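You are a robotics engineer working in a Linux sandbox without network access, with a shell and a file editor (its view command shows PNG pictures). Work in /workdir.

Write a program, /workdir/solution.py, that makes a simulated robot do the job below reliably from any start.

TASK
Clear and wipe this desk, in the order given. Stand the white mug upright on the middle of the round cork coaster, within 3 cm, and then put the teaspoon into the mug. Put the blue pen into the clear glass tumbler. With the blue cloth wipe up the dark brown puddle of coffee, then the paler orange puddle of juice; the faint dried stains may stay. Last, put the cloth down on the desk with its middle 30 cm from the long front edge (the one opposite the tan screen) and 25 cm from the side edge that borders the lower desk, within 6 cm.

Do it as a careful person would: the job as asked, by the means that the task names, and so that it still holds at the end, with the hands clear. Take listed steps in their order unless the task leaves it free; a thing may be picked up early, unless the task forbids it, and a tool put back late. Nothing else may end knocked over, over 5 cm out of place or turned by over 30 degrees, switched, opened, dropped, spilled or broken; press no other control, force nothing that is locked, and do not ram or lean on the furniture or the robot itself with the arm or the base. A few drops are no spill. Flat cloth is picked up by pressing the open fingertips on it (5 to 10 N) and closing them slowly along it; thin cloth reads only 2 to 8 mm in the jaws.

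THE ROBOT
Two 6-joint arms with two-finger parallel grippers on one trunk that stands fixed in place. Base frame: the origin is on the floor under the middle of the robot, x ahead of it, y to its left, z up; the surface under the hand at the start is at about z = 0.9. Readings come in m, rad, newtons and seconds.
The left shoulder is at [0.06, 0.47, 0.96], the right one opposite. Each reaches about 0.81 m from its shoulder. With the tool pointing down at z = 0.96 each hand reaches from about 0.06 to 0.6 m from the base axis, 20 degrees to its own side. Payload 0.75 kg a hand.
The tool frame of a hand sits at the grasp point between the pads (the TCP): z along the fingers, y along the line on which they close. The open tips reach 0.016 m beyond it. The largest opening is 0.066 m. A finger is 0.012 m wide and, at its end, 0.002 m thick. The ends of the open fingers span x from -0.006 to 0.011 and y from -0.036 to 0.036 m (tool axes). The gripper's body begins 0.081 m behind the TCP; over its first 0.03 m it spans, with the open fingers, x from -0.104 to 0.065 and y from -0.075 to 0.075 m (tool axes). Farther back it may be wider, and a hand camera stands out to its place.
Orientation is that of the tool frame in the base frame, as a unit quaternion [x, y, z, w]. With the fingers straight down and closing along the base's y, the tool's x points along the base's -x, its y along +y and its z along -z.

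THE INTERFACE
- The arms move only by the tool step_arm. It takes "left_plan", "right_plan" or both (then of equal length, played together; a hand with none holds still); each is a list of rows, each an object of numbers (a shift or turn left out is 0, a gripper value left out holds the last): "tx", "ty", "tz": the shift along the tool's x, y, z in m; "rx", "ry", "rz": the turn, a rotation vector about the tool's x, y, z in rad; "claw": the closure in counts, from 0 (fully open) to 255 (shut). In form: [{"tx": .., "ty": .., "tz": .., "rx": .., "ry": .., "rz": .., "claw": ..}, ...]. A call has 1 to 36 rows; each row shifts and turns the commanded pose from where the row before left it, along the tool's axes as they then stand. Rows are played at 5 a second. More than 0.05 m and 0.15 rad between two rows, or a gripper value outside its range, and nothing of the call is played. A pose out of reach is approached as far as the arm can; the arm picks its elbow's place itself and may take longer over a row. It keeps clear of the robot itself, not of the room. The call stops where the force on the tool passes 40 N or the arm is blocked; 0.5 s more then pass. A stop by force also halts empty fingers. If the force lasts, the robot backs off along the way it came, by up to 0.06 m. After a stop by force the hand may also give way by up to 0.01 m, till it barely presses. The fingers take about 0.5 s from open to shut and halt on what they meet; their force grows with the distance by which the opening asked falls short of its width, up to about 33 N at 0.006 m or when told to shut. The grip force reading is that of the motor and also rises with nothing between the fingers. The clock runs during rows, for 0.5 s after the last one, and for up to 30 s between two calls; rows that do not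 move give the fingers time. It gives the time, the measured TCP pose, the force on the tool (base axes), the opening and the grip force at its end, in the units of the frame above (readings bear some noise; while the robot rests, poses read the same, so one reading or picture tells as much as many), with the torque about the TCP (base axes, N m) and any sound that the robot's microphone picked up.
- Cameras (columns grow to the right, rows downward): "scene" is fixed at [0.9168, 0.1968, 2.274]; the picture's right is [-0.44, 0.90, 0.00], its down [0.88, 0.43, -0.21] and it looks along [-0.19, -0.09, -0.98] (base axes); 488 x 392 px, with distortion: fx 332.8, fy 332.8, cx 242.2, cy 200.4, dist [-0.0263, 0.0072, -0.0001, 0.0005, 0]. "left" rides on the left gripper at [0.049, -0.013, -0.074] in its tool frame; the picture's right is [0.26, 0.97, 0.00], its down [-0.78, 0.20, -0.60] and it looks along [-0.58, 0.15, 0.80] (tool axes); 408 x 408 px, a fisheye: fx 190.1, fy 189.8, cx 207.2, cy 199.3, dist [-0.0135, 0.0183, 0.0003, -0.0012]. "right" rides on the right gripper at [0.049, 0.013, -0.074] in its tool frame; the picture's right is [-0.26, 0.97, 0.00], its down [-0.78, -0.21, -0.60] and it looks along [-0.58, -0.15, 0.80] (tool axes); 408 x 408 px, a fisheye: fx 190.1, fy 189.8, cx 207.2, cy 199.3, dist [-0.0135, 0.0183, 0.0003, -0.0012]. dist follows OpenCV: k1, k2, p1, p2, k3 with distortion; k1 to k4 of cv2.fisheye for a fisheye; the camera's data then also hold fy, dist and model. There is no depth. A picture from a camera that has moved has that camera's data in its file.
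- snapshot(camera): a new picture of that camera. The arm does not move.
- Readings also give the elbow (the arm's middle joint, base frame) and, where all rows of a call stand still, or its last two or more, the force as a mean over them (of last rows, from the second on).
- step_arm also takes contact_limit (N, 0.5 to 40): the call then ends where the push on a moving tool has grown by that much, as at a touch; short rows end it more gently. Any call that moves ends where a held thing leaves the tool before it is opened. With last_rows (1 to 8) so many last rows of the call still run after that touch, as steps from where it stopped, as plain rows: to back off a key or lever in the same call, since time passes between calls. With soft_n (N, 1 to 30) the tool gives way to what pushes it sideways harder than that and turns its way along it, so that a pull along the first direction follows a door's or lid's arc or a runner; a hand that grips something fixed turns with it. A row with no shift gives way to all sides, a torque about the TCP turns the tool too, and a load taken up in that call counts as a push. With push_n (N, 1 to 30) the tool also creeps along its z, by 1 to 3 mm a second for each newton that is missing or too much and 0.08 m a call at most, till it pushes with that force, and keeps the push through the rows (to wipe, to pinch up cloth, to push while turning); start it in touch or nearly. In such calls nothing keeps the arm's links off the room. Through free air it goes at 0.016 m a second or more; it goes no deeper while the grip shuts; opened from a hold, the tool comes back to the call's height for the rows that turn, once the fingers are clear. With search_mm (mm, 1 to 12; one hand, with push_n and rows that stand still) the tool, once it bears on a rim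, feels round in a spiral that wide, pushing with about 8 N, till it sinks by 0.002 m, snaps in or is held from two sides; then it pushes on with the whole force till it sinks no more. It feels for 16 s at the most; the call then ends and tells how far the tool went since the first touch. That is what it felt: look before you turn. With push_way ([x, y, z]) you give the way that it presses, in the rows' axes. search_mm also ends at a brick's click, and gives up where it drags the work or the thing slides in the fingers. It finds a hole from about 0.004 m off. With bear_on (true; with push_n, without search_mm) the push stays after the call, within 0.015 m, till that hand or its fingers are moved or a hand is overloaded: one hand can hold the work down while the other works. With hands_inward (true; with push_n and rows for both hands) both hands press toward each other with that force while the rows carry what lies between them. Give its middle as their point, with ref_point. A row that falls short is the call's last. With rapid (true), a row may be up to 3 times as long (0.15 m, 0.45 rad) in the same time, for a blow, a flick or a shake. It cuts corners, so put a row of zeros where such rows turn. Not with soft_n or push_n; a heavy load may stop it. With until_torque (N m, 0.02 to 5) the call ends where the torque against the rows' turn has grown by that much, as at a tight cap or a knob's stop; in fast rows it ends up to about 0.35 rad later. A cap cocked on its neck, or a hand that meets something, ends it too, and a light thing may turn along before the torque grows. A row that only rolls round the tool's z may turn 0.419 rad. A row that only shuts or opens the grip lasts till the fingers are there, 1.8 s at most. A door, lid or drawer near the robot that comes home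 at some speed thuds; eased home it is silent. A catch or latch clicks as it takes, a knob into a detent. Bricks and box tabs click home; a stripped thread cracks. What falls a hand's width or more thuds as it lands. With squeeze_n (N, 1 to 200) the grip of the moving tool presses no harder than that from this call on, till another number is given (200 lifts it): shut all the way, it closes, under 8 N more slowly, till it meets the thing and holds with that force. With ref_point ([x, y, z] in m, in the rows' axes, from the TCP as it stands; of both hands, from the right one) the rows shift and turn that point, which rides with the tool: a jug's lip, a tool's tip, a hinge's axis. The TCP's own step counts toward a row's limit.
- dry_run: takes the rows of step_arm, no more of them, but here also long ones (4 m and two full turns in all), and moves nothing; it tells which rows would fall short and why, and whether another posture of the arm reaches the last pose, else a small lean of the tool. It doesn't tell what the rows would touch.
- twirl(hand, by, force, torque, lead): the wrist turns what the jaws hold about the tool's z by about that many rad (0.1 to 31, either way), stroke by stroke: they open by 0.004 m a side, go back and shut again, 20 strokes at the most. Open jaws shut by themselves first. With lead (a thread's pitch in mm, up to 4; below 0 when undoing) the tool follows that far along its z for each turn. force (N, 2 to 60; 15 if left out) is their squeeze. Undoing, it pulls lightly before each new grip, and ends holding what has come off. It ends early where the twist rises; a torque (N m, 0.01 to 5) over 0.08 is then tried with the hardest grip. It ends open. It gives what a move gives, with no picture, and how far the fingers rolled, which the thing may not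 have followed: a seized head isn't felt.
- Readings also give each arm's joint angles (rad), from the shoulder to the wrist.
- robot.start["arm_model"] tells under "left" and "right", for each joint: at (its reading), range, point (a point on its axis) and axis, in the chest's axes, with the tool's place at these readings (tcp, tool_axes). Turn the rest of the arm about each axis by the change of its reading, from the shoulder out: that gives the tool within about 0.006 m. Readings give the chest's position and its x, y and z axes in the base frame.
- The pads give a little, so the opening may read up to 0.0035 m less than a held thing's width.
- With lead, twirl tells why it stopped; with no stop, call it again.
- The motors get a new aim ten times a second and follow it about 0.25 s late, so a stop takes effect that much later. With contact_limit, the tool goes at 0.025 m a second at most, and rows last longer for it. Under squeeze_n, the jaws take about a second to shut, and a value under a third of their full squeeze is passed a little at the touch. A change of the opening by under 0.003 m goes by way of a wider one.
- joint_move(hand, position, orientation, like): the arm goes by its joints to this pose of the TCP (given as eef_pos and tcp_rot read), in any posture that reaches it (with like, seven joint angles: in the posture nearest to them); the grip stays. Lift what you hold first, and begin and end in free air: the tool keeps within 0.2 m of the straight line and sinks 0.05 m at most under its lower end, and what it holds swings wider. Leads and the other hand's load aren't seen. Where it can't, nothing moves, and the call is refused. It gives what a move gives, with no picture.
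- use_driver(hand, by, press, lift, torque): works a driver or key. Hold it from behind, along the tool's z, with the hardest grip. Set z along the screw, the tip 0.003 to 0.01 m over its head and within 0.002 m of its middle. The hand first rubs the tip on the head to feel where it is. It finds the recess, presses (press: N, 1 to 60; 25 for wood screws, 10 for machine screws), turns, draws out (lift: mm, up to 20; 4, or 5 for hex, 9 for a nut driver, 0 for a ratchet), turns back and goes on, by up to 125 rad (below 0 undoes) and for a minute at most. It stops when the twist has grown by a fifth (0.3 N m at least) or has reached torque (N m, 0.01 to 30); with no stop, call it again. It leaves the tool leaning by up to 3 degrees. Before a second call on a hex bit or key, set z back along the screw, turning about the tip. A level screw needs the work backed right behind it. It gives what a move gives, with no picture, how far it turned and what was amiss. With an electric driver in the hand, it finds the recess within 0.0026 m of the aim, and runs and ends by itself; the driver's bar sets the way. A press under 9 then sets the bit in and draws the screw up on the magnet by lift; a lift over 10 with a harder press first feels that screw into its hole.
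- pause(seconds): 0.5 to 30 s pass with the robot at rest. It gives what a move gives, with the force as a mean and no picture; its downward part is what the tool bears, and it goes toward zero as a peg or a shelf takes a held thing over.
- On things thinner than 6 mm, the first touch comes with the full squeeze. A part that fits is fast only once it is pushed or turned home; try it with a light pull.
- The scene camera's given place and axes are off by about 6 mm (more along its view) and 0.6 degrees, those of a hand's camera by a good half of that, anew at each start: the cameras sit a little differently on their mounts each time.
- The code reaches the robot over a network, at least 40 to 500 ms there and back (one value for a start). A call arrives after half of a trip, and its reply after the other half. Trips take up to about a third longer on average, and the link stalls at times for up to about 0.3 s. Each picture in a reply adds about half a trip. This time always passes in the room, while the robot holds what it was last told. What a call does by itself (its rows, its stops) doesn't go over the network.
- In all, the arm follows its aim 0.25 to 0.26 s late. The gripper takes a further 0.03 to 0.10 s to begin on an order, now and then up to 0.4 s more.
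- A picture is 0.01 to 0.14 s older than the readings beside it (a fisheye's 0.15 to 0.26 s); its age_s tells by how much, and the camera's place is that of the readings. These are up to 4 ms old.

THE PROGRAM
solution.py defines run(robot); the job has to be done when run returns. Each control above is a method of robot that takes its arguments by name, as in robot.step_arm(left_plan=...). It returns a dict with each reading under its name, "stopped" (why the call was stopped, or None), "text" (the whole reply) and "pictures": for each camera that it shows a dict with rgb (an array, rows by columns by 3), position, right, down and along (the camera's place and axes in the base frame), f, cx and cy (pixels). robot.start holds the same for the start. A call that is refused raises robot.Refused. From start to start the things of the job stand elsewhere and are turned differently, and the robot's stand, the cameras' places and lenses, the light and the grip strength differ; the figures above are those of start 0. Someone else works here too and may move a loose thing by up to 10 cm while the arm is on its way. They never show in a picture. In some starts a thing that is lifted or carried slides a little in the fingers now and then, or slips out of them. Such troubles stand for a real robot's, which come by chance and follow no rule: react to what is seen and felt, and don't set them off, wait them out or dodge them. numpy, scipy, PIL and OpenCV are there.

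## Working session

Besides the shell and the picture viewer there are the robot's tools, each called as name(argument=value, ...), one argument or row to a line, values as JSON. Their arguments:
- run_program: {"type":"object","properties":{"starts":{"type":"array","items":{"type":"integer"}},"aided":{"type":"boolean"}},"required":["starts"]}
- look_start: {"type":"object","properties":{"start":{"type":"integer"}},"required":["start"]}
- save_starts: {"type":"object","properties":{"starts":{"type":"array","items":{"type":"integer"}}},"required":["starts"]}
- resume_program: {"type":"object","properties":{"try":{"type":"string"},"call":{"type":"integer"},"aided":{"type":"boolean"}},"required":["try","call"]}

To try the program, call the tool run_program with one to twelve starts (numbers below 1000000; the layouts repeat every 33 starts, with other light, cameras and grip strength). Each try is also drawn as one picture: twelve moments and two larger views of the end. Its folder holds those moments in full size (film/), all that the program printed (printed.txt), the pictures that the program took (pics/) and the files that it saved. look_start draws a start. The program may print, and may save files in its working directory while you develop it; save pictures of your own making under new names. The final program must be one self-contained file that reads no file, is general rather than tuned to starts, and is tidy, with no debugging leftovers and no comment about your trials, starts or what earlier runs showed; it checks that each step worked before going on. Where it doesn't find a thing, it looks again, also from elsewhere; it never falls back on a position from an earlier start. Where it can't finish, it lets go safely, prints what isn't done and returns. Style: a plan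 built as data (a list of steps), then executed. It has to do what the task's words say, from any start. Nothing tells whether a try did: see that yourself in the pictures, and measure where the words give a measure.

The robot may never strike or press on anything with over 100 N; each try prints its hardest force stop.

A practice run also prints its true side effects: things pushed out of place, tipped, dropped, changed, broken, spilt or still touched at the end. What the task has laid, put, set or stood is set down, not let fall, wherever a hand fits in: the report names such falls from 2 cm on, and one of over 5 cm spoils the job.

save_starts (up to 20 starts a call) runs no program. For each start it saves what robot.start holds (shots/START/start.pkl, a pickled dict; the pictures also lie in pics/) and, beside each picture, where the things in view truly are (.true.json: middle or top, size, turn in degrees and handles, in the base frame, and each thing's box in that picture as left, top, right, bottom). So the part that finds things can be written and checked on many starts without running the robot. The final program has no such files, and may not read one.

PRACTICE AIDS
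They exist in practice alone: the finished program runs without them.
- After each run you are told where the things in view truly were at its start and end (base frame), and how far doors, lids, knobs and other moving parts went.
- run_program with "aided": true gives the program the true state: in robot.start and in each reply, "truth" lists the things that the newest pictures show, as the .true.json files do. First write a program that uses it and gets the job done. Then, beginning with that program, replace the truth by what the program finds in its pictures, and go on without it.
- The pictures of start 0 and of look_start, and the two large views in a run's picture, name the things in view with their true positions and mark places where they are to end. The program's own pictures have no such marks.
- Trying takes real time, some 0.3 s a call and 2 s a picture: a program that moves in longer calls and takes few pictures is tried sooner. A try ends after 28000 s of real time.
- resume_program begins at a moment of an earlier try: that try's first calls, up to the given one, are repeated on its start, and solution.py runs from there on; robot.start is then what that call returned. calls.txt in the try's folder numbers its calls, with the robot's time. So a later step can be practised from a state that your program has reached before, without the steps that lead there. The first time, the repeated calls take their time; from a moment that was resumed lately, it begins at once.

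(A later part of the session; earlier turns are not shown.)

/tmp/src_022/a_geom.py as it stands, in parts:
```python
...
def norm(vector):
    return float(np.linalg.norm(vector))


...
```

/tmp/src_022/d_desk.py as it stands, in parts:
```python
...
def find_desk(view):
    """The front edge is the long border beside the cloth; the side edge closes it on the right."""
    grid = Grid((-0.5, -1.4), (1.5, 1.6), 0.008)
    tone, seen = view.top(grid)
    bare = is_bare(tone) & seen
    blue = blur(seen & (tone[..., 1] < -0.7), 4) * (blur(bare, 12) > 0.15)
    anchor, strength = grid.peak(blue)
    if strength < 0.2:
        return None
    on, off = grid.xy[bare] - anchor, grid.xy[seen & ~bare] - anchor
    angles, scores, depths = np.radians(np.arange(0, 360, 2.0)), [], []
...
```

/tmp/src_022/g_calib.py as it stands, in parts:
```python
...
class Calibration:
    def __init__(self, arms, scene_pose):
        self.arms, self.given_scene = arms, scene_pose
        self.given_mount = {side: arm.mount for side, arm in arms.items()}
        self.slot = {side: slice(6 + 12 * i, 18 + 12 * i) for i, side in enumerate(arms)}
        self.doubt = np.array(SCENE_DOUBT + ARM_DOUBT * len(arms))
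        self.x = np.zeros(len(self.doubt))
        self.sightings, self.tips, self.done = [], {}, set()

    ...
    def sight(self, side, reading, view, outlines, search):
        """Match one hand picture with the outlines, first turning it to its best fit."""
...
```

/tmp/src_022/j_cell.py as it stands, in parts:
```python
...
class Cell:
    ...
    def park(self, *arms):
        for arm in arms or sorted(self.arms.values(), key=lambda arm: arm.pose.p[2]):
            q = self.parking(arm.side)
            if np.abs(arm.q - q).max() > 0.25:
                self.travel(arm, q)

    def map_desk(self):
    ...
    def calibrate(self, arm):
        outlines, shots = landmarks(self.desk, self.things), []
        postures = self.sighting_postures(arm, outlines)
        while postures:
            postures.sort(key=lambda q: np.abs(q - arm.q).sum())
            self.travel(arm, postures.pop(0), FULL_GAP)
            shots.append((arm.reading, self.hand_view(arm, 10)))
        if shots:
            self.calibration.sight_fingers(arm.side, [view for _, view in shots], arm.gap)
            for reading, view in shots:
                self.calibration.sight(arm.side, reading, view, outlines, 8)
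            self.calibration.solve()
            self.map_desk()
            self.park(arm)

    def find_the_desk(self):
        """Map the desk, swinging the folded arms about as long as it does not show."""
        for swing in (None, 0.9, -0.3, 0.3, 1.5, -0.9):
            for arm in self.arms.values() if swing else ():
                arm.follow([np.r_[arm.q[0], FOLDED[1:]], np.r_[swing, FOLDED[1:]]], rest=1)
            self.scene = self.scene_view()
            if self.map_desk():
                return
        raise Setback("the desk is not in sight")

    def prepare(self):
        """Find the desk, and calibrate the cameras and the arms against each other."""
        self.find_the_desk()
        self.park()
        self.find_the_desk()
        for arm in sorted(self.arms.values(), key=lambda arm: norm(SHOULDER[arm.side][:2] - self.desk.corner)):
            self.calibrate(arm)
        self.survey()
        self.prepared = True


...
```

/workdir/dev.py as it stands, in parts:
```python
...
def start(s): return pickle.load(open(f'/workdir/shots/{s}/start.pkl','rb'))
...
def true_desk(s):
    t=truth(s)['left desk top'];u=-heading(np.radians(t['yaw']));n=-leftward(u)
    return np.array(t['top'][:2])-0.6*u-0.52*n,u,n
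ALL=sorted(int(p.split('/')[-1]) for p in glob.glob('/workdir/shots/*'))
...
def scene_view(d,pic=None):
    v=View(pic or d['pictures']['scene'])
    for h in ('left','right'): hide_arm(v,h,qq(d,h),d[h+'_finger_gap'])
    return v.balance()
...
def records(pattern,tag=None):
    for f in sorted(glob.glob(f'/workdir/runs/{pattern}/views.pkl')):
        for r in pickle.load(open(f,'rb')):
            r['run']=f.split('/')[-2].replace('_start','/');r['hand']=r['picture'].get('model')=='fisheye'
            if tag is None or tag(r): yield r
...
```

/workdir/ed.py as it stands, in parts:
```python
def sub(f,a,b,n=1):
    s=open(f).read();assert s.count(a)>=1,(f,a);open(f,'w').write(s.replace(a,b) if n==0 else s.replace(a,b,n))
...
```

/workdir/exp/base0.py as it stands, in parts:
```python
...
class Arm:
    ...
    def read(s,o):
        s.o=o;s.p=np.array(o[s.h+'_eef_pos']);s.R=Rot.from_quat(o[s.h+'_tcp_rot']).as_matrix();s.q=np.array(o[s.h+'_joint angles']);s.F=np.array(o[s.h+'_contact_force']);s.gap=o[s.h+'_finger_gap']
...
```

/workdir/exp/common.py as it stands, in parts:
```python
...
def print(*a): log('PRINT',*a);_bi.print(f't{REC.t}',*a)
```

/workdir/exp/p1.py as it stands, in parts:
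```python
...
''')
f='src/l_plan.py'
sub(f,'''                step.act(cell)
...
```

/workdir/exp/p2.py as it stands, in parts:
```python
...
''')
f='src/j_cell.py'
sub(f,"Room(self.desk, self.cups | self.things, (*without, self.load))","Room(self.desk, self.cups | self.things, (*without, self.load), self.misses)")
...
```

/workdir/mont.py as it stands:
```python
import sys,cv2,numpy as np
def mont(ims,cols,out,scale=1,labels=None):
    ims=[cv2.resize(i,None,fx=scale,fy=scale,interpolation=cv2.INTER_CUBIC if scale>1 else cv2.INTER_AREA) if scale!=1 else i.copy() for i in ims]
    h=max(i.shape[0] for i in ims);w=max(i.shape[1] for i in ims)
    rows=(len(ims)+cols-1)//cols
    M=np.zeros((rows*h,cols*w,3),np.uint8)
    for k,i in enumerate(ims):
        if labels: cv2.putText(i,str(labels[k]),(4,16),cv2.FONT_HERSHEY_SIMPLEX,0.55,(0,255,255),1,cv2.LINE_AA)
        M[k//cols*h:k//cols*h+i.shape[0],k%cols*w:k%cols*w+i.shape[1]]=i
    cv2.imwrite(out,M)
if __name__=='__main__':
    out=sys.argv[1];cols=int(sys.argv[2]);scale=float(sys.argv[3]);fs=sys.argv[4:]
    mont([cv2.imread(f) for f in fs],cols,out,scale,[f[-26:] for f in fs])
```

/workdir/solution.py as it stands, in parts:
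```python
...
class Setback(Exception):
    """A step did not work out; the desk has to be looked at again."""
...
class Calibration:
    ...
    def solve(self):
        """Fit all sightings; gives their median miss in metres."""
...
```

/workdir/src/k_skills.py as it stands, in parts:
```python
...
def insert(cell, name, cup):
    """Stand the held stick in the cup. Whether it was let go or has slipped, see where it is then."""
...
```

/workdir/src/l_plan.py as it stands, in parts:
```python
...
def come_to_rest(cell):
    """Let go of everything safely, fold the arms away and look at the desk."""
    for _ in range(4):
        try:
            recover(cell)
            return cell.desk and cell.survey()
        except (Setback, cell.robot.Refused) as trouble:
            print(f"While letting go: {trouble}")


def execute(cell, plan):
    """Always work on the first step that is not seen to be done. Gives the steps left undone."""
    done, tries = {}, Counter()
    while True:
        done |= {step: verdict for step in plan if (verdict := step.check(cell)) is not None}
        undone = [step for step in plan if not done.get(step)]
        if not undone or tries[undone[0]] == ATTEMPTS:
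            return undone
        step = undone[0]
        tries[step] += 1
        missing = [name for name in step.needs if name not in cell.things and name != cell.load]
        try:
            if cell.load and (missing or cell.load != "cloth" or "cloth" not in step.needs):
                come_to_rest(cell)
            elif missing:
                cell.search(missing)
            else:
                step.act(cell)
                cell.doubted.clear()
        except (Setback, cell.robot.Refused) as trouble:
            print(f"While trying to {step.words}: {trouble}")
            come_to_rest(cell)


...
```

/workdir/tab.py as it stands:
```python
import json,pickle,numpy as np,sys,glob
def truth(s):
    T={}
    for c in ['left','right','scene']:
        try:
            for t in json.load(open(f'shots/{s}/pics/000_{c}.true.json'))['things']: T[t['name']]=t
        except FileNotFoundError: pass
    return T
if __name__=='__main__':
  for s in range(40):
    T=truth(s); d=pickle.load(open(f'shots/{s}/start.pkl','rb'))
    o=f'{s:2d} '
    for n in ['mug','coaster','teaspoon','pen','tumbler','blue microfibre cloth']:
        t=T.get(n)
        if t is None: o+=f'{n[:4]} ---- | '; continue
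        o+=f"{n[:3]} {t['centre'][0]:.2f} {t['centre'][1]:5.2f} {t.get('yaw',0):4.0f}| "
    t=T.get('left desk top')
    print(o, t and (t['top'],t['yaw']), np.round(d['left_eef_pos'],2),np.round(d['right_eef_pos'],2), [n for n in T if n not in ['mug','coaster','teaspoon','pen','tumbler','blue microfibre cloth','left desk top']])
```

```bash
cd /workdir && cat src/e_find.py; sed -n 160,207p src/c_cam.py
```

```text
# ---------------------------------------------------------------------------------------------
# Finding the things
# ---------------------------------------------------------------------------------------------
@dataclass
class Thing:
    """`angle` points to a mug's handle, a spoon's bowl or a pen's tip, or along a cloth."""
    xy: np.ndarray
    angle: float = 0.0
    score: float = 0.0
    outline: np.ndarray = field(default_factory=lambda: np.zeros((0, 2)))
    area: float = 0.0
    base: float = DESK_Z
    filled: bool = False

    def ends(self):
        half = heading(self.angle) * STICK_LENGTH / 2
        return self.xy - half, self.xy + half


def ramp(value, zero, one):
    return np.clip((value - zero) / (one - zero), 0, 1)


def climb(score, start, steps, rounds=4):
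    """Pattern search for the nearest maximum of a score."""
    here, steps = np.array(start, float), np.diag(steps).astype(float)
    best = score(here)
    for _ in range(rounds):
        for _ in range(12):
            tries = np.vstack([here + steps, here - steps])
            values = [score(t) for t in tries]
            if max(values) <= best:
                break
            here, best = tries[int(np.argmax(values))], max(values)
        steps /= 2
    return here, best


def spread(image, kernel):
    """Weighted mean of an image under a kernel, at every cell."""
    return cv2.filter2D(image.astype(np.float32), -1, (kernel / kernel.sum()).astype(np.float32),
                        borderType=cv2.BORDER_CONSTANT)


def ring(grid, inner, outer):
    reach = int(outer / grid.cell) + 1
    radius = np.hypot(*np.mgrid[-reach:reach + 1, -reach:reach + 1]) * grid.cell
    return ramp(radius, inner - grid.cell, inner) * ramp(radius, outer + grid.cell, outer)


def cup_points(thing, radius=MUG_RADIUS, handle=False):
    rim = thing.xy + radius * circle(16)
    if handle:
        rim = thing.xy + np.array([[r, s] for r in (0.035, 0.078) for s in (-0.008, 0.008)]) @ \
            np.array([heading(thing.angle), leftward(heading(thing.angle))])
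    return np.vstack([at_height(rim, thing.base + 0.015 * handle), at_height(rim, thing.base + MUG_HEIGHT)])


def cup_room(cup):
    """Points around a cup and whatever may lean in it."""
    return np.vstack([cup_points(cup), at_height(cup.xy + 0.055 * circle(12), cup.base + STICK_LENGTH)])


def on_coaster(view, mug):
    """Where a mug that the view shows stands, given that the coaster raises it."""
    rim, base = view.project(at_height(mug.xy, mug.base + MUG_HEIGHT)), DESK_Z + COASTER_HEIGHT
    return replace(mug, xy=view.on_plane(rim, base + MUG_HEIGHT), base=base)


class Survey:
    """Looks for things in one picture, over the desk or only near where a thing was. What has been
    found is blotted out, so that it is not taken for something else."""

    def __init__(self, view, desk, near=None):
        self.view, self.desk, self.base = view, desk, near.base if near else DESK_Z
        if near is None:
            corners = desk.place(np.array([-0.06, -0.06, 1.05, 1.05]),
                                 np.array([-0.06, 0.6, -0.06, 0.6]))
            self.grid = Grid(corners.min(0), corners.max(0), 0.0025)
        else:
            self.grid = Grid.around(near.xy, 0.19, 0.002)
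        self.inset = desk.inset(self.grid.xy)
        self.tone, self.seen = view.top(self.grid)
        self.taken, self.wet = np.zeros((2, *view.seen.shape), np.uint8)
        self.cover, self.vacant = None, self.inset > 0
        self.on_desk = morph(desk.inset(view.on_plane()) > 0.002, cv2.MORPH_ERODE, 2)

    def cells(self, metres):
        return metres / self.grid.cell

    def blot(self, points, margin=0.006):
        self.taken |= morph(self.view.outline_of(points), cv2.MORPH_DILATE,
                            min(margin / self.view.grain(points.mean(0)), 12))

    def blot_thing(self, name, thing):
        if name in ("mug", "tumbler"):
            self.blot(cup_points(thing), 0.002)
            self.vacant &= self.grid.distance(thing.xy) > 0.07
            if thing.filled:
                self.blot(cup_room(thing))
            if name == "mug":
                self.blot(cup_points(thing, handle=True), 0.005)
                self.cover = thing if thing.base > DESK_Z else on_coaster(self.view, thing)
        elif name in ("pen", "spoon"):
            self.blot(at_height(thing.ends(), DESK_Z + 0.005), 0.011)
            if name == "spoon":
                bowl = thing.xy + 0.048 * heading(thing.angle)
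                self.blot(at_height(bowl + 0.018 * circle(8), DESK_Z + 0.005))
        elif name == "cloth":
            self.blot(np.vstack([at_height(thing.outline, DESK_Z + z) for z in (0.0, 0.03)]), 0.012)
            self.vacant &= ~morph(self.grid.fill(thing.outline), cv2.MORPH_DILATE, self.cells(0.02))
        else:
            self.blot(at_height(thing.outline, DESK_Z + 0.003))
            if name in PUDDLES:
                self.wet |= self.view.outline_of(at_height(thing.xy + 1.3 * (thing.outline - thing.xy), DESK_Z))

    def free(self, z=DESK_Z):
        """Cells of that level which show and are not blotted out."""
        taken, seen = self.view.top(self.grid, z, self.taken)
        return seen & (taken < 0.5)

    def usable(self, region=None):
        """Pixels that show a part of the desk, or of another region, that is not blotted out."""
        return ((self.on_desk if region is None else region) & self.view.seen & (self.taken == 0)).astype(np.float32)

    def patches(self, mask):
        """The connected patches of a mask, with their bays filled, as things; the largest first."""
        found = []
        for contour in cv2.findContours(mask.astype(np.uint8), cv2.RETR_EXTERNAL,
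                                        cv2.CHAIN_APPROX_NONE)[0]:
            filled = cv2.fillConvexPoly(np.zeros(mask.shape, np.uint8), cv2.convexHull(contour), 1)
            contour = cv2.findContours(filled, cv2.RETR_EXTERNAL, cv2.CHAIN_APPROX_NONE)[0][0]
            m = cv2.moments(contour)
            if m["m00"] > 0:
                centre = self.grid.low + np.array([m["m10"], m["m01"]]) / m["m00"] * self.grid.cell
                angle = 0.5 * np.arctan2(2 * m["mu11"], m["mu20"] - m["mu02"])
                found.append(Thing(centre, angle, 1.0, self.grid.low + contour[:, 0] * self.grid.cell,
                                   m["m00"] * self.grid.cell ** 2))
        return sorted(found, key=lambda thing: -thing.area)

    def detail(self):
        """The picture's fine marks: its tone less the tone of the surroundings."""
        spot = at_height(self.grid.xy.mean((0, 1)), DESK_Z)
        size = 2 * int(np.clip(0.022 / self.view.grain(spot), 3, 30)) + 1
        coded = np.clip(self.view.tone * (100, 200, 200) + 128, 0, 255).astype(np.uint8)
        wide = np.clip((cv2.medianBlur(coded, size) - 128.0) / (100, 200, 200),
                       (-0.35, -0.04, -0.04), (0.2, 0.04, 0.04))
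        return (self.view.tone - wide).astype(np.float32)

    def cloth(self):
        blue = self.seen & (self.tone[..., 1] < -0.5) & (self.inset > -0.05)
        blue = morph(blue, cv2.MORPH_CLOSE, self.cells(0.004))
        blue &= morph(blue | ~self.seen, cv2.MORPH_OPEN, self.cells(0.011))
        found = self.patches(blue)
        return found[0] if found and found[0].area > 0.0015 else None

    def coaster(self):
        return self.bare_coaster() or (self.cover and self.covered_coaster(self.cover))

    def covered_coaster(self, mug):
        """The disc that best explains the cork which shows around a mug's foot."""
        grid, level = Grid.around(mug.xy, 0.115, 0.0015), DESK_Z + COASTER_HEIGHT - 0.001
        china = self.view.outline_of(cup_points(mug)) | self.view.outline_of(cup_points(mug, handle=True))
        beside = self.view.seen & self.on_desk & (china == 0) & (self.wet == 0)
        cork = ramp(self.view.tone[..., 1], 0.04, 0.2) * ramp(self.view.tone[..., 0], -1.2, -0.9)
        votes, _ = self.view.top(grid, level, (cork - 0.3) * beside)
        area = spread(votes, ring(grid, 0, COASTER_RADIUS - 0.001)) * np.pi * COASTER_RADIUS ** 2
        xy, best = grid.peak(area * (grid.distance(mug.xy) < 0.06))
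        return Thing(xy, 0.0, best * 1e3, xy + COASTER_RADIUS * circle(32)) if best > 4e-5 else None

    def bare_coaster(self):
        cork = ramp(self.view.tone[..., 1], 0.15, 0.35) * ramp(self.view.tone[..., 0], -0.65, -0.45)
        level = DESK_Z + COASTER_HEIGHT
        cork, usable = (cork * self.usable()).astype(np.float32), self.usable()
        flat, free = (self.view.top(self.grid, level, image)[0] for image in (cork, usable))
        kernel = ring(self.grid, 0.02, 0.048)
        xy, fill = self.grid.peak(spread(flat, kernel) / (spread(free, kernel) + 0.2) * (self.inset > 0.02))
        if fill < 0.4:
            return None
        spokes = circle(48)[:, None] * np.array([-0.004, -0.002, 0.002, 0.004])[:, None]

        def border(xy):
            points = at_height(xy + COASTER_RADIUS * circle(48)[:, None] + spokes, level - 0.002)
            drop = np.maximum(self.view.at(points, cork)[0] @ (0.5, 0.5, -0.5, -0.5), 0)
            shown = self.view.at(points, usable)[0][:, 1:].min(1)
            return (drop * shown).sum() / (shown.sum() + 10)

        starts = xy + np.vstack([[0, 0], 0.008 * circle(8), 0.016 * circle(12)])
        xy, score = climb(border, max(starts, key=border), (0.004, 0.004))
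        return Thing(xy, 0.0, score, xy + COASTER_RADIUS * circle(32)) if score > 0.2 else None

    def puddles(self):
        """The coffee and the juice; either may be None."""
        wet = self.free() & (self.tone[..., 1] > 0.42) & (self.inset > 0.004)
        found = dict.fromkeys(PUDDLES)
        for patch in self.patches(morph(wet, cv2.MORPH_CLOSE, self.cells(0.006))):
            inside = wet & (self.grid.distance(patch.xy) < 0.02)
            if patch.area > 4e-4 and inside.any():
                name = "coffee" if np.median(self.tone[inside, 0]) < -0.7 else "juice"
                found[name] = found[name] or patch
        return found

    def mug(self):
        view, free = self.view, (self.view.seen & (self.taken == 0)).astype(np.float32)
        light, warmth = view.tone[..., 0], view.tone[..., 1]
        white = (ramp(warmth, -0.015, -0.07) * ramp(warmth, -0.5, -0.35) * ramp(light, -0.6, -0.35)).astype(np.float32)
        shade = ramp(light, 0.1, -0.4) * ramp(warmth, -0.5, -0.35)

        def share(image, inner, outer, unseen):
            """The mean over what shows of a ring at the rim's level; what is hidden tends to `unseen`."""
            shown, total = (spread(view.top(self.grid, self.base + MUG_HEIGHT, layer)[0], ring(self.grid, inner, outer))
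                            for layer in (free, image * free))
            return (total + 0.15 * unseen) / (shown + 0.15)

        rough = (share(white, 0.034, 0.038, 0) - 0.6 * share(white, 0.045, 0.051, 0)) * \
            share(shade, 0, 0.03, 0.5) * self.vacant
        fits = []
        for _ in range(6):
            xy, fill = self.grid.peak(rough)
            near = self.grid.distance(xy) < 0.04
            if fill > 0.04:
                starts = self.grid.xy[::2, ::2][(near & (rough > 0.6 * fill))[::2, ::2]]
                xy, score = climb(self.rim_match, max([xy, *starts], key=self.rim_match), (0.002, 0.002), 3)
                fits.append(Thing(xy, 0.0, score * np.sqrt(fill), base=self.base))
            rough = rough * ~near
        mug = max(fits, key=lambda fit: fit.score, default=None)
        return replace(mug, angle=self.handle(mug.xy)) if mug and mug.score > 0.09 else None

    def rim_match(self, xy):
        """How well the picture shows a mug's pale, thin rim around this spot."""
        level = self.base + MUG_HEIGHT
        step = max(0.0045, 1.6 * self.view.grain(at_height(xy, level)))
        radii = MUG_RADIUS - MUG_WALL / 2 + np.array([-step, 0, step])
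        tone, seen = self.view.at(at_height(xy + circle(48)[:, None] * radii[:, None], level))
        inner = np.clip(tone[:, 1, 0] - tone[:, 0, 0], -0.1, 0.2)
        outer = np.clip(tone[:, 1, 0] - tone[:, 2, 0] + tone[:, 2, 1] - tone[:, 1, 1], -0.1, 0.2)
        pale = ramp(tone[:, 1, 0], -0.6, -0.3) * ramp(np.abs(tone[:, 1, 1] + 0.15), 0.25, 0.15)
        shown = seen.all(1)
        return (shown * pale * (inner + outer + 2 * np.minimum(inner, outer))).sum() / (0.6 * shown.sum() + 9.6)

    def handle(self, xy):
        """The direction in which a mug's handle stands out: a pale strip with duller ground on
        both sides, or else hidden behind the body."""
        view, loop = self.view, np.array([[0.05, 0.079], [0.057, 0.079], [0.064, 0.075], [0.07, 0.066], [0.073, 0.055]])
        flat = xy + circle(72)[:, None] * loop[:, :1]
        points = at_height(flat, self.base) + loop[:, 1:] * UP
        across = np.cross(at_height(circle(72), 0), unit(points.mean((0, 1)) - view.pose.p))
        across *= (0.009 + view.grain(points[0, 0])) / np.linalg.norm(across, axis=1, keepdims=True)
        tone, seen = view.at(points + np.array([0, 1, -1])[:, None, None, None] * across[:, None])
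        pale = np.clip(tone[..., 0], -0.25, 0.3) - 3 * np.clip(tone[..., 1], -0.12, 0.02)
        strip = np.clip(pale[0] - 0.75 * pale[1:].max(0) - 0.25 * pale[1:].min(0), -0.1, 0.35)
        behind = (view.at(points, self.view.outline_of(cup_points(Thing(xy, base=self.base))))[0] > 0.5) & \
            (circle(72) @ unit(view.pose.p[:2] - xy) < -0.3)[:, None]
        total = np.where(behind | ~seen.all(0), 0.05, strip * ramp(tone[0, ..., 1], -0.35, -0.25)).mean(1)
        return float(wrap(np.argmax(total + 0.5 * (np.roll(total, 1) + np.roll(total, -1))) * np.pi / 36))

    def tumbler(self):
        view, level = self.view, DESK_Z + GLASS_HEIGHT
        marks = ramp(-self.detail()[..., 0], 0.02, 0.12).astype(np.float32)
        usable = self.usable()

        def ring_score(z, radius):
            dark, use = (view.top(self.grid, z, image)[0] for image in (marks * usable, usable))
            means = [spread(dark, k) / (spread(use, k) + 0.2) for k in
                     (ring(self.grid, r - 0.0008, r + 0.0008) for r in radius + np.array([-0.008, 0, 0.008]))]
            return means[1] - 0.5 * (means[0] + means[2])

        rough = ring_score(level, GLASS_RADIUS - 0.001) + 0.5 * ring_score(DESK_Z + 0.012, 0.027)
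        xy, score = self.grid.peak(rough * self.vacant)
        if score < 0.25:
            return None
        soft = blur(marks * usable, 0.7)
        rim = (GLASS_RADIUS - 0.001) * circle(64)
        xy, _ = climb(lambda xy: view.at(at_height(xy + rim, level), soft)[0].mean(), xy, (0.001, 0.001), 2)
        return Thing(xy, 0.0, score)

    def stick(self, parts, least):
        """The best match of a long thing, given as (image, weight, points along and across it)."""
        level = DESK_Z + 0.005
        parts = [(image.astype(np.float32), weight, points) for image, weight, points in parts]
        maps = [blur(self.view.top(self.grid, level, image)[0], self.cells(0.0015)) for image, _, _ in parts]

        def turned(points, angle):
            return points @ np.array([heading(angle), leftward(heading(angle))])

        def match(state):
            return sum(weight * self.view.at(at_height(state[:2] + turned(points, state[2]), level),
                                             image)[0].mean() for image, weight, points in parts)

        marked = (blur(maps[0], self.cells(0.008)) * (self.inset > 0))[::2, ::2]
        centres = self.grid.xy[::2, ::2].reshape(-1, 2)[np.argsort(marked, axis=None)[-700:]]
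        peaks = []
        for angle in np.radians(np.arange(0, 360, 5)):
            total = sum(weight * sample(flat, self.grid.index(centres[:, None] + turned(points, angle))).mean(1)
                        for flat, (_, weight, points) in zip(maps, parts))
            peaks.append((total.max(), *centres[total.argmax()], angle))
        fits = [climb(match, peak[1:], (0.003, 0.003, 0.04), 3) for peak in sorted(peaks)[-4:]]
        state, score = max(fits, key=lambda fit: fit[1])
        return Thing(state[:2], float(wrap(state[2])), score) if score > least else None

    def pen(self):
        light, warmth = self.view.tone[..., 0], self.view.tone[..., 1]
        blue = ramp(warmth, -0.15, -0.6) * self.usable(morph(self.on_desk, cv2.MORPH_DILATE, 4))
        dark = ramp(light, -0.2, -0.8) * np.maximum(self.usable(), blue)
        return self.stick([(blue, 0.6, strip(-0.066, 0.018, 0.002)), (dark, 0.5, strip(-0.066, 0.06, 0.002)),
                           (blue, -0.15, strip(0.03, 0.06, 0.002)),
                           (np.maximum(blue, dark), -0.8, np.vstack([
                               strip(-0.06, 0.06, 0.015), strip(-0.086, -0.078, 0.002),
                               strip(0.074, 0.082, 0.002)]))], 0.25)

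    def spoon(self):
        light, warmth, _ = np.moveaxis(self.detail(), -1, 0)
        steel = ramp(np.hypot(light / 0.3, np.minimum(warmth, 0) / 0.12), 0.15, 1.0) * \
            ramp(np.abs(warmth), 0.45, 0.25) * self.usable()
        bowl = np.vstack([circle(12) * (0.017, 0.01), circle(6) * (0.008, 0.005)]) + (0.048, 0)
        around = np.vstack([strip(-0.07, 0.014, 0.014), strip(-0.086, -0.078, 0.002),
                            (circle(16) * (0.031, 0.023) + (0.048, 0))[np.r_[0:7, 10:16]]])
        return self.stick([(steel, 0.6, strip(-0.067, 0.026, 0.0015)), (steel, 0.4, bowl),
                           (steel, -1.0, around)], 0.3)


def strip(start, end, half_width):
    return np.array([[s, w] for s in np.arange(start, end + 1e-6, 0.004) for w in (-half_width, half_width)])


def change_at(before, after, cup):
    """By how much (in square metres of a plain mark) a cup's inside and the space above it differ
    between two pictures of the fixed camera."""
    region = after.outline_of(cup_room(cup)) & before.seen & after.seen
    change = blur(after.tone[..., 0] - before.tone[..., 0], 0.6)
    return float((ramp(np.abs(change - blur(change, 3)), 0.06, 0.2) * region).sum()) * after.grain(at_height(cup.xy, 1)) ** 2


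def mug_edges(eye):
    """The curves along which a mug shows edges to an eye, in the mug's axes. The near lip comes
    first, and each runs with the china on the same side."""
    toward, width = bearing(eye), np.arccos(min(MUG_RADIUS / norm(eye[:2]), 0.9))
    near = heading(toward + width * np.linspace(-1, 1, 14)).T
    far = -heading(toward + (np.pi - width) * np.linspace(-1, 1, 14)).T
    left, right = (np.linspace(at_height(MUG_RADIUS * near[i], 0.01), at_height(MUG_RADIUS * near[i], MUG_HEIGHT - 0.002), 14)
                   for i in (0, -1))
    lip = at_height((MUG_RADIUS - 0.0035 * (eye[2] > MUG_HEIGHT)) * near, MUG_HEIGHT)
    return np.array([lip[::-1], at_height(MUG_RADIUS * near, 0.006), left[::-1], right,
                     at_height(MUG_RADIUS * far, MUG_HEIGHT - 0.002)])


def held_mug(view, tool, expected):
    """The pose of a mug in the hand whose camera took the picture; None if it does not show.
    From the expected pose it may have slid, and swung about the pinch."""
    pinch, seen = tool.apply((0.004, 0, 0.004)), view.seen.astype(np.float32)
    light, warmth = view.tone[..., 0], view.tone[..., 1]
    china = blur(ramp(warmth, 0.08, 0.0) * ramp(warmth, -0.45, -0.3) * ramp(light, -1.1, -0.7), 1)

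    def posed(state):
        R = rotation(state[2:])
        return Pose(pinch + R @ (expected.p - pinch) + state[0] * UP + state[1] * tool.R[:, 1], R @ expected.R)

    def match(slopes, state):
        pose = posed(state)
        uv = view.project(pose.apply(mug_edges(pose.inverse().apply(view.pose.p))))
        along = np.gradient(uv, axis=1)
        length = np.linalg.norm(along, axis=-1) + 1e-9
        along /= length[..., None]
        inward, slope = along[..., ::-1] * (1, -1), sample(slopes, uv).reshape(*uv.shape, 2)
        across, lengthwise = (np.linalg.norm((way[..., None] * slope).sum(-2), axis=-1) for way in (inward, along))
        weight = np.vstack([2 * length[:1], (length * sample(seen, uv))[1:]])
        edge = (across - 1.5 * lengthwise).clip(0) / (across + 1) * sample(china, uv + 4 * inward)
        return (weight * edge).sum() / (weight.sum() + 100) - 0.015 * norm(state / (0.015, 0.005, 0.2, 0.2, 0.2)) ** 2

    coarse, fine = (partial(match, gain * np.dstack(np.gradient(blur(view.tone[..., :2] * (1, 1.5), sigma), axis=(1, 0))))
                    for sigma, gain in ((3.0, 200), (1.2, 100)))
    starts = np.random.default_rng(0).normal((-0.003, 0, 0, 0, 0), (0.01, 0.002, 0.1, 0.1, 0.2), (1500, 5))
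    steps = np.array([0.003, 0.002, 0.04, 0.04, 0.06])
    fits = [climb(fine, climb(coarse, start, steps, 2)[0], steps / 3, 2) for start in sorted(starts, key=coarse)[-10:]]
    state, score = max(fits, key=lambda fit: fit[1])
    return posed(state) if score > 0.22 else None


def held_spoon(before, view, tool, expected):
    """The pose of an upright spoon in the hand, by the mark that its bowl adds to an earlier picture
    of the fixed camera, where that plainly shows it to have swung about the pinch; else None."""
    pinch, change = tool.apply((0.004, 0, TIP - 0.006)), view.tone - before.tone
    usable = (before.seen & view.seen).astype(np.float32)
    change = np.linalg.norm((blur(change, 0.7) - blur_within(change, usable, 5)) * (1, 1.5, 0), axis=-1)
    marks = (ramp(change, 0.04, 0.16) * usable).astype(np.float32)

    def posed(swing, slant):
        R = rotation(swing * tool.R[:, 1] + slant * tool.R[:, 2])
        return Pose(pinch + R @ (expected.p - pinch), R @ expected.R)

    def match(swing, slant):
        bowl = view.project(posed(swing, slant).apply([(0.04, 0, 0), (0.056, 0, 0)]))
        inner, outer = (bowl[:, None] + pixels * circle(12) for pixels in (1.3, 6.5))
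        return sample(marks, inner).mean() - sample(marks, outer).sum() / (sample(usable, outer).sum() + 1) - \
            0.1 * swing ** 2 - 3 * slant ** 2

    fits = [(match(*state), *state) for state in product(np.arange(-0.72, 0.73, 0.04), np.arange(-0.12, 0.13, 0.04))]
    score, swing, _ = max(fits)
    unswung = max(fit[0] for fit in fits if abs(fit[1]) < 0.13)
    return posed(swing, 0.0) if abs(swing) > 0.22 and score > max(unswung, 0.1) + 0.25 else None


SOUGHT = ("cloth", "mug", "coaster", "puddles", "pen", "tumbler", "spoon")


def find_things(view, desk, names=SOUGHT, known=None, near=None):
    """The things of these names that a picture shows, beside those that are known."""
    survey, things = Survey(view, desk, near), {}
    for name, thing in (known or {}).items():
        survey.blot_thing(name, thing)
    for name in names:
        found = getattr(survey, name)()
        for key, thing in (found if name == "puddles" else {name: found}).items():
            if thing is not None:
                things[key] = thing
                survey.blot_thing(key, thing)
    mug, coaster = things.get("mug"), things.get("coaster") or (known or {}).get("coaster")
    if mug and coaster and norm(mug.xy - coaster.xy) < COASTER_RADIUS:
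        things["mug"] = on_coaster(view, mug)
    return things




# The hand's shape in tool axes. A finger's y counts outward from its inner face.
FINGER_TIP = np.array([[x, y, z] for xs, depth, z in (((-0.0015, 0.009), 0.002, TIP),
                                                      ((-0.01, 0.0225), 0.023, -0.045))
                       for x in xs for y in (0, depth)])
FINGER_ROOT = np.array([[x, y, z] for x in (-0.012, 0.025) for y in (0, 0.03)
                        for z in (-0.041, -0.075)])
HAND_BODY = [np.array(list(product(*sides))) for sides in (
    ((-0.03, 0.03), (-0.075, 0.075), (-0.075, -0.115)), ((-0.104, 0.065), (-0.028, 0.028), (-0.075, -0.13)))]
BALL = np.array([unit((x, y, z)) for x in (-1, 0, 1) for y in (-1, 0, 1) for z in (-1, 0, 1)
                 if (x, y, z) != (0, 0, 0)])


def finger_parts(gap):
    return [(part + (0, gap / 2, 0)) * (1, sign, 1)
            for part in (FINGER_TIP, FINGER_ROOT) for sign in (1, -1)]


def with_edges(corners):
    """Corners with points along the lines between them, for lenses that bend lines."""
    shares = np.linspace(0, 1, 5)[:, None, None, None]
    return (corners[:, None] + shares * (corners - corners[:, None])).reshape(-1, 3)


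def hide_arm(view, side, q, gap):
    """Mask an arm that the picture shows from outside."""
    elbow, wrist, tool = chain(side, q)
    shoulder = SHOULDER[side]
    links = ((shoulder - 0.06 * UP, shoulder, 0.075), (shoulder, elbow, 0.065),
             (elbow, wrist, 0.055), (wrist, tool.apply((0, 0, -0.11)), 0.05))
    for a, b, radius in links:
        view.hide(np.vstack([a + radius * BALL, b + radius * BALL]), 3)
    for part in HAND_BODY:
        view.hide(tool.apply(part), 2)
    for part in finger_parts(gap):
        view.hide(tool.apply(part), 2)


def hide_own_hand(view, tool, gap, margin):
    """Mask the fingers and the rail in the picture of that hand's camera."""
    for part in finger_parts(gap):
        view.hide(tool.apply(with_edges(part)), margin)
    rays = view.own_rays(view.pixels[::4, ::4]) @ view.pose.R.T @ tool.R
    ahead = (rays[..., 2] > -0.2 * rays[..., 0]).astype(np.float32)
    view.seen &= sample(ahead, np.minimum(view.pixels / 4, np.array(ahead.shape[::-1]) - 1)) > 0.5
```

```bash
cd /workdir && cat > /tmp/t.py <<'E'
exec(open('/workdir/dev.py').read())
bad=[]
for s in ALL:
    d=start(s);D=find_desk(scene_view(d));c,u,n=true_desk(s)
    if not D or not D.corner_seen or norm(D.corner-c)>0.035: bad.append((s,D and (D.corner_seen,round(norm(D.corner-c),3))))
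print(len(ALL),bad)
import collections
C=collections.Counter(r['run'] for r in records('02[0-3]*',lambda r:'find_the_desk' in r['tag']));print(collections.Counter(C.values()))
E
python /tmp/t.py
```

```text
80 [(0, (False, 0.039)), (3, (False, 0.017)), (4, (False, 0.031)), (6, (False, 0.059)), (8, (False, 0.025)), (10, (False, 0.059)), (12, (False, 0.035)), (15, (True, 0.064)), (19, (False, 0.015)), (21, (False, 0.029)), (22, (False, 0.026)), (23, (False, 0.022)), (26, (False, 0.02)), (27, (False, 0.005)), (28, (False, 0.019)), (31, (False, 0.019)), (33, (False, 0.041)), (34, (False, 0.027)), (37, (False, 0.019)), (39, (False, 0.027)), (45, (False, 0.03)), (47, (False, 0.029)), (48, (False, 0.026)), (49, (False, 0.024)), (51, (False, 0.027)), (52, (False, 0.051)), (55, (False, 0.008)), (56, (False, 0.019)), (61, (False, 0.008)), (75, (True, 0.042)), (98, (False, 0.053)), (124, (False, 0.016))]
Counter({2: 48})
```

```bash
cd /workdir && grep -h "^miss" runs/02[0-3]_*/log.txt | awk '{printf "%.1f/%s ", $2*1000,$3}'; echo; python - <<'E'
import sys;sys.path.insert(0,'/workdir')
from ed import *
J,D,L='src/j_cell.py','src/d_desk.py','src/l_plan.py'
sub(J,'''    def find_the_desk(self):
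        """Map the desk, swinging the folded arms about as long as it does not show."""
''','''    def find_the_desk(self, with_corner):
        """Map the desk, swinging the folded arms about as long as it does not show."""
''',1)
sub(J,'''            if self.map_desk():
                return
''','''            if self.map_desk() and (self.desk.corner_seen or not with_corner):
                return
''',1)
sub(J,'''        self.find_the_desk()
        self.park()
        self.find_the_desk()
''','''        self.find_the_desk(with_corner=False)
        self.park()
        self.desk.corner_seen = False
        self.find_the_desk(with_corner=True)
''',1)
sub(D,'''    """The front edge is the long border beside the cloth; the side edge closes it on the right."""''',
'''    """The front edge is the long border beside the cloth; the side edge closes it on the right.
    Where an arm hides that corner, the desk is cut off past the cloth: enough to plan the arm's way out of sight."""''',1)
sub('src/g_calib.py','self.sightings, self.tips, self.done = [], {}, set()','self.sightings, self.tips = [], {}',1)
E
```

```text
1.1/6 1.5/12 1.1/6 1.3/12 1.2/6 1.5/12 1.7/6 1.8/12 1.1/6 1.4/12 1.1/6 1.6/12 1.4/6 1.7/12 1.3/6 1.7/12 1.4/6 1.7/12 0.9/6 1.4/12 1.2/6 1.4/12 1.4/6 1.8/12 1.4/6 1.6/12 1.3/6 1.5/12 2.0/6 2.0/12 1.3/6 1.6/12 1.4/6 1.7/12 1.4/6 1.7/12 1.0/6 1.4/12 1.4/6 1.5/12 1.4/6 1.6/12 1.2/6 1.6/12 1.3/6 1.6/12 1.2/6 1.2/12 1.2/6 1.4/12 1.5/6 1.9/12 1.1/6 1.3/12 1.3/6 1.9/12 1.1/6 1.5/12 1.3/6 1.5/12 1.2/6 1.2/12 1.2/6 1.4/12 1.6/6 1.9/12 1.2/6 1.4/12 1.3/6 1.5/12 1.1/6 1.3/12 1.1/6 1.6/12 1.4/6 1.6/12 1.3/6 1.7/12 0.9/6 1.4/12 1.2/6 1.6/12 1.6/6 1.9/12 1.8/6 2.0/12 1.7/6 2.0/12 1.1/6 1.3/12 1.0/6 1.3/12 1.3/6 1.3/12 1.4/6 1.5/12 
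```

```bash
cd /workdir && python - <<'E'
import sys;sys.path.insert(0,'/workdir')
from ed import *
J,L='src/j_cell.py','src/l_plan.py'
sub(J,'''            self.calibration.solve()
''','''            if self.calibration.solve() > 0.004:
                self.calibration.sightings.clear()
                raise Setback("the cameras do not agree")
''',1)
sub(L,'''except (Setback, cell.robot.Refused) as trouble:''','''except Exception as trouble:''',2)
sub(L,'''    """Always work on the first step that is not seen to be done. Gives the steps left undone."""''',
'''    """Always work on the first step that is not seen to be done. After any trouble, a refused call
    included, come to rest and try afresh. Gives the steps left undone."""''',1)
E
python mk.py && python chk.py && awk 'length>125' solution.py | wc -l && wc solution.py && grep -nE "start|trial|run " solution.py | grep -E '#|"""' | head
```

```text
undefined set()
unused {'run'}
1
  2385  13707 116310 solution.py
194:    """A square-celled map of a level plane: columns run along x, rows along y."""
964:        """Waypoints along a path, one for each row, with a soft start and end."""
```

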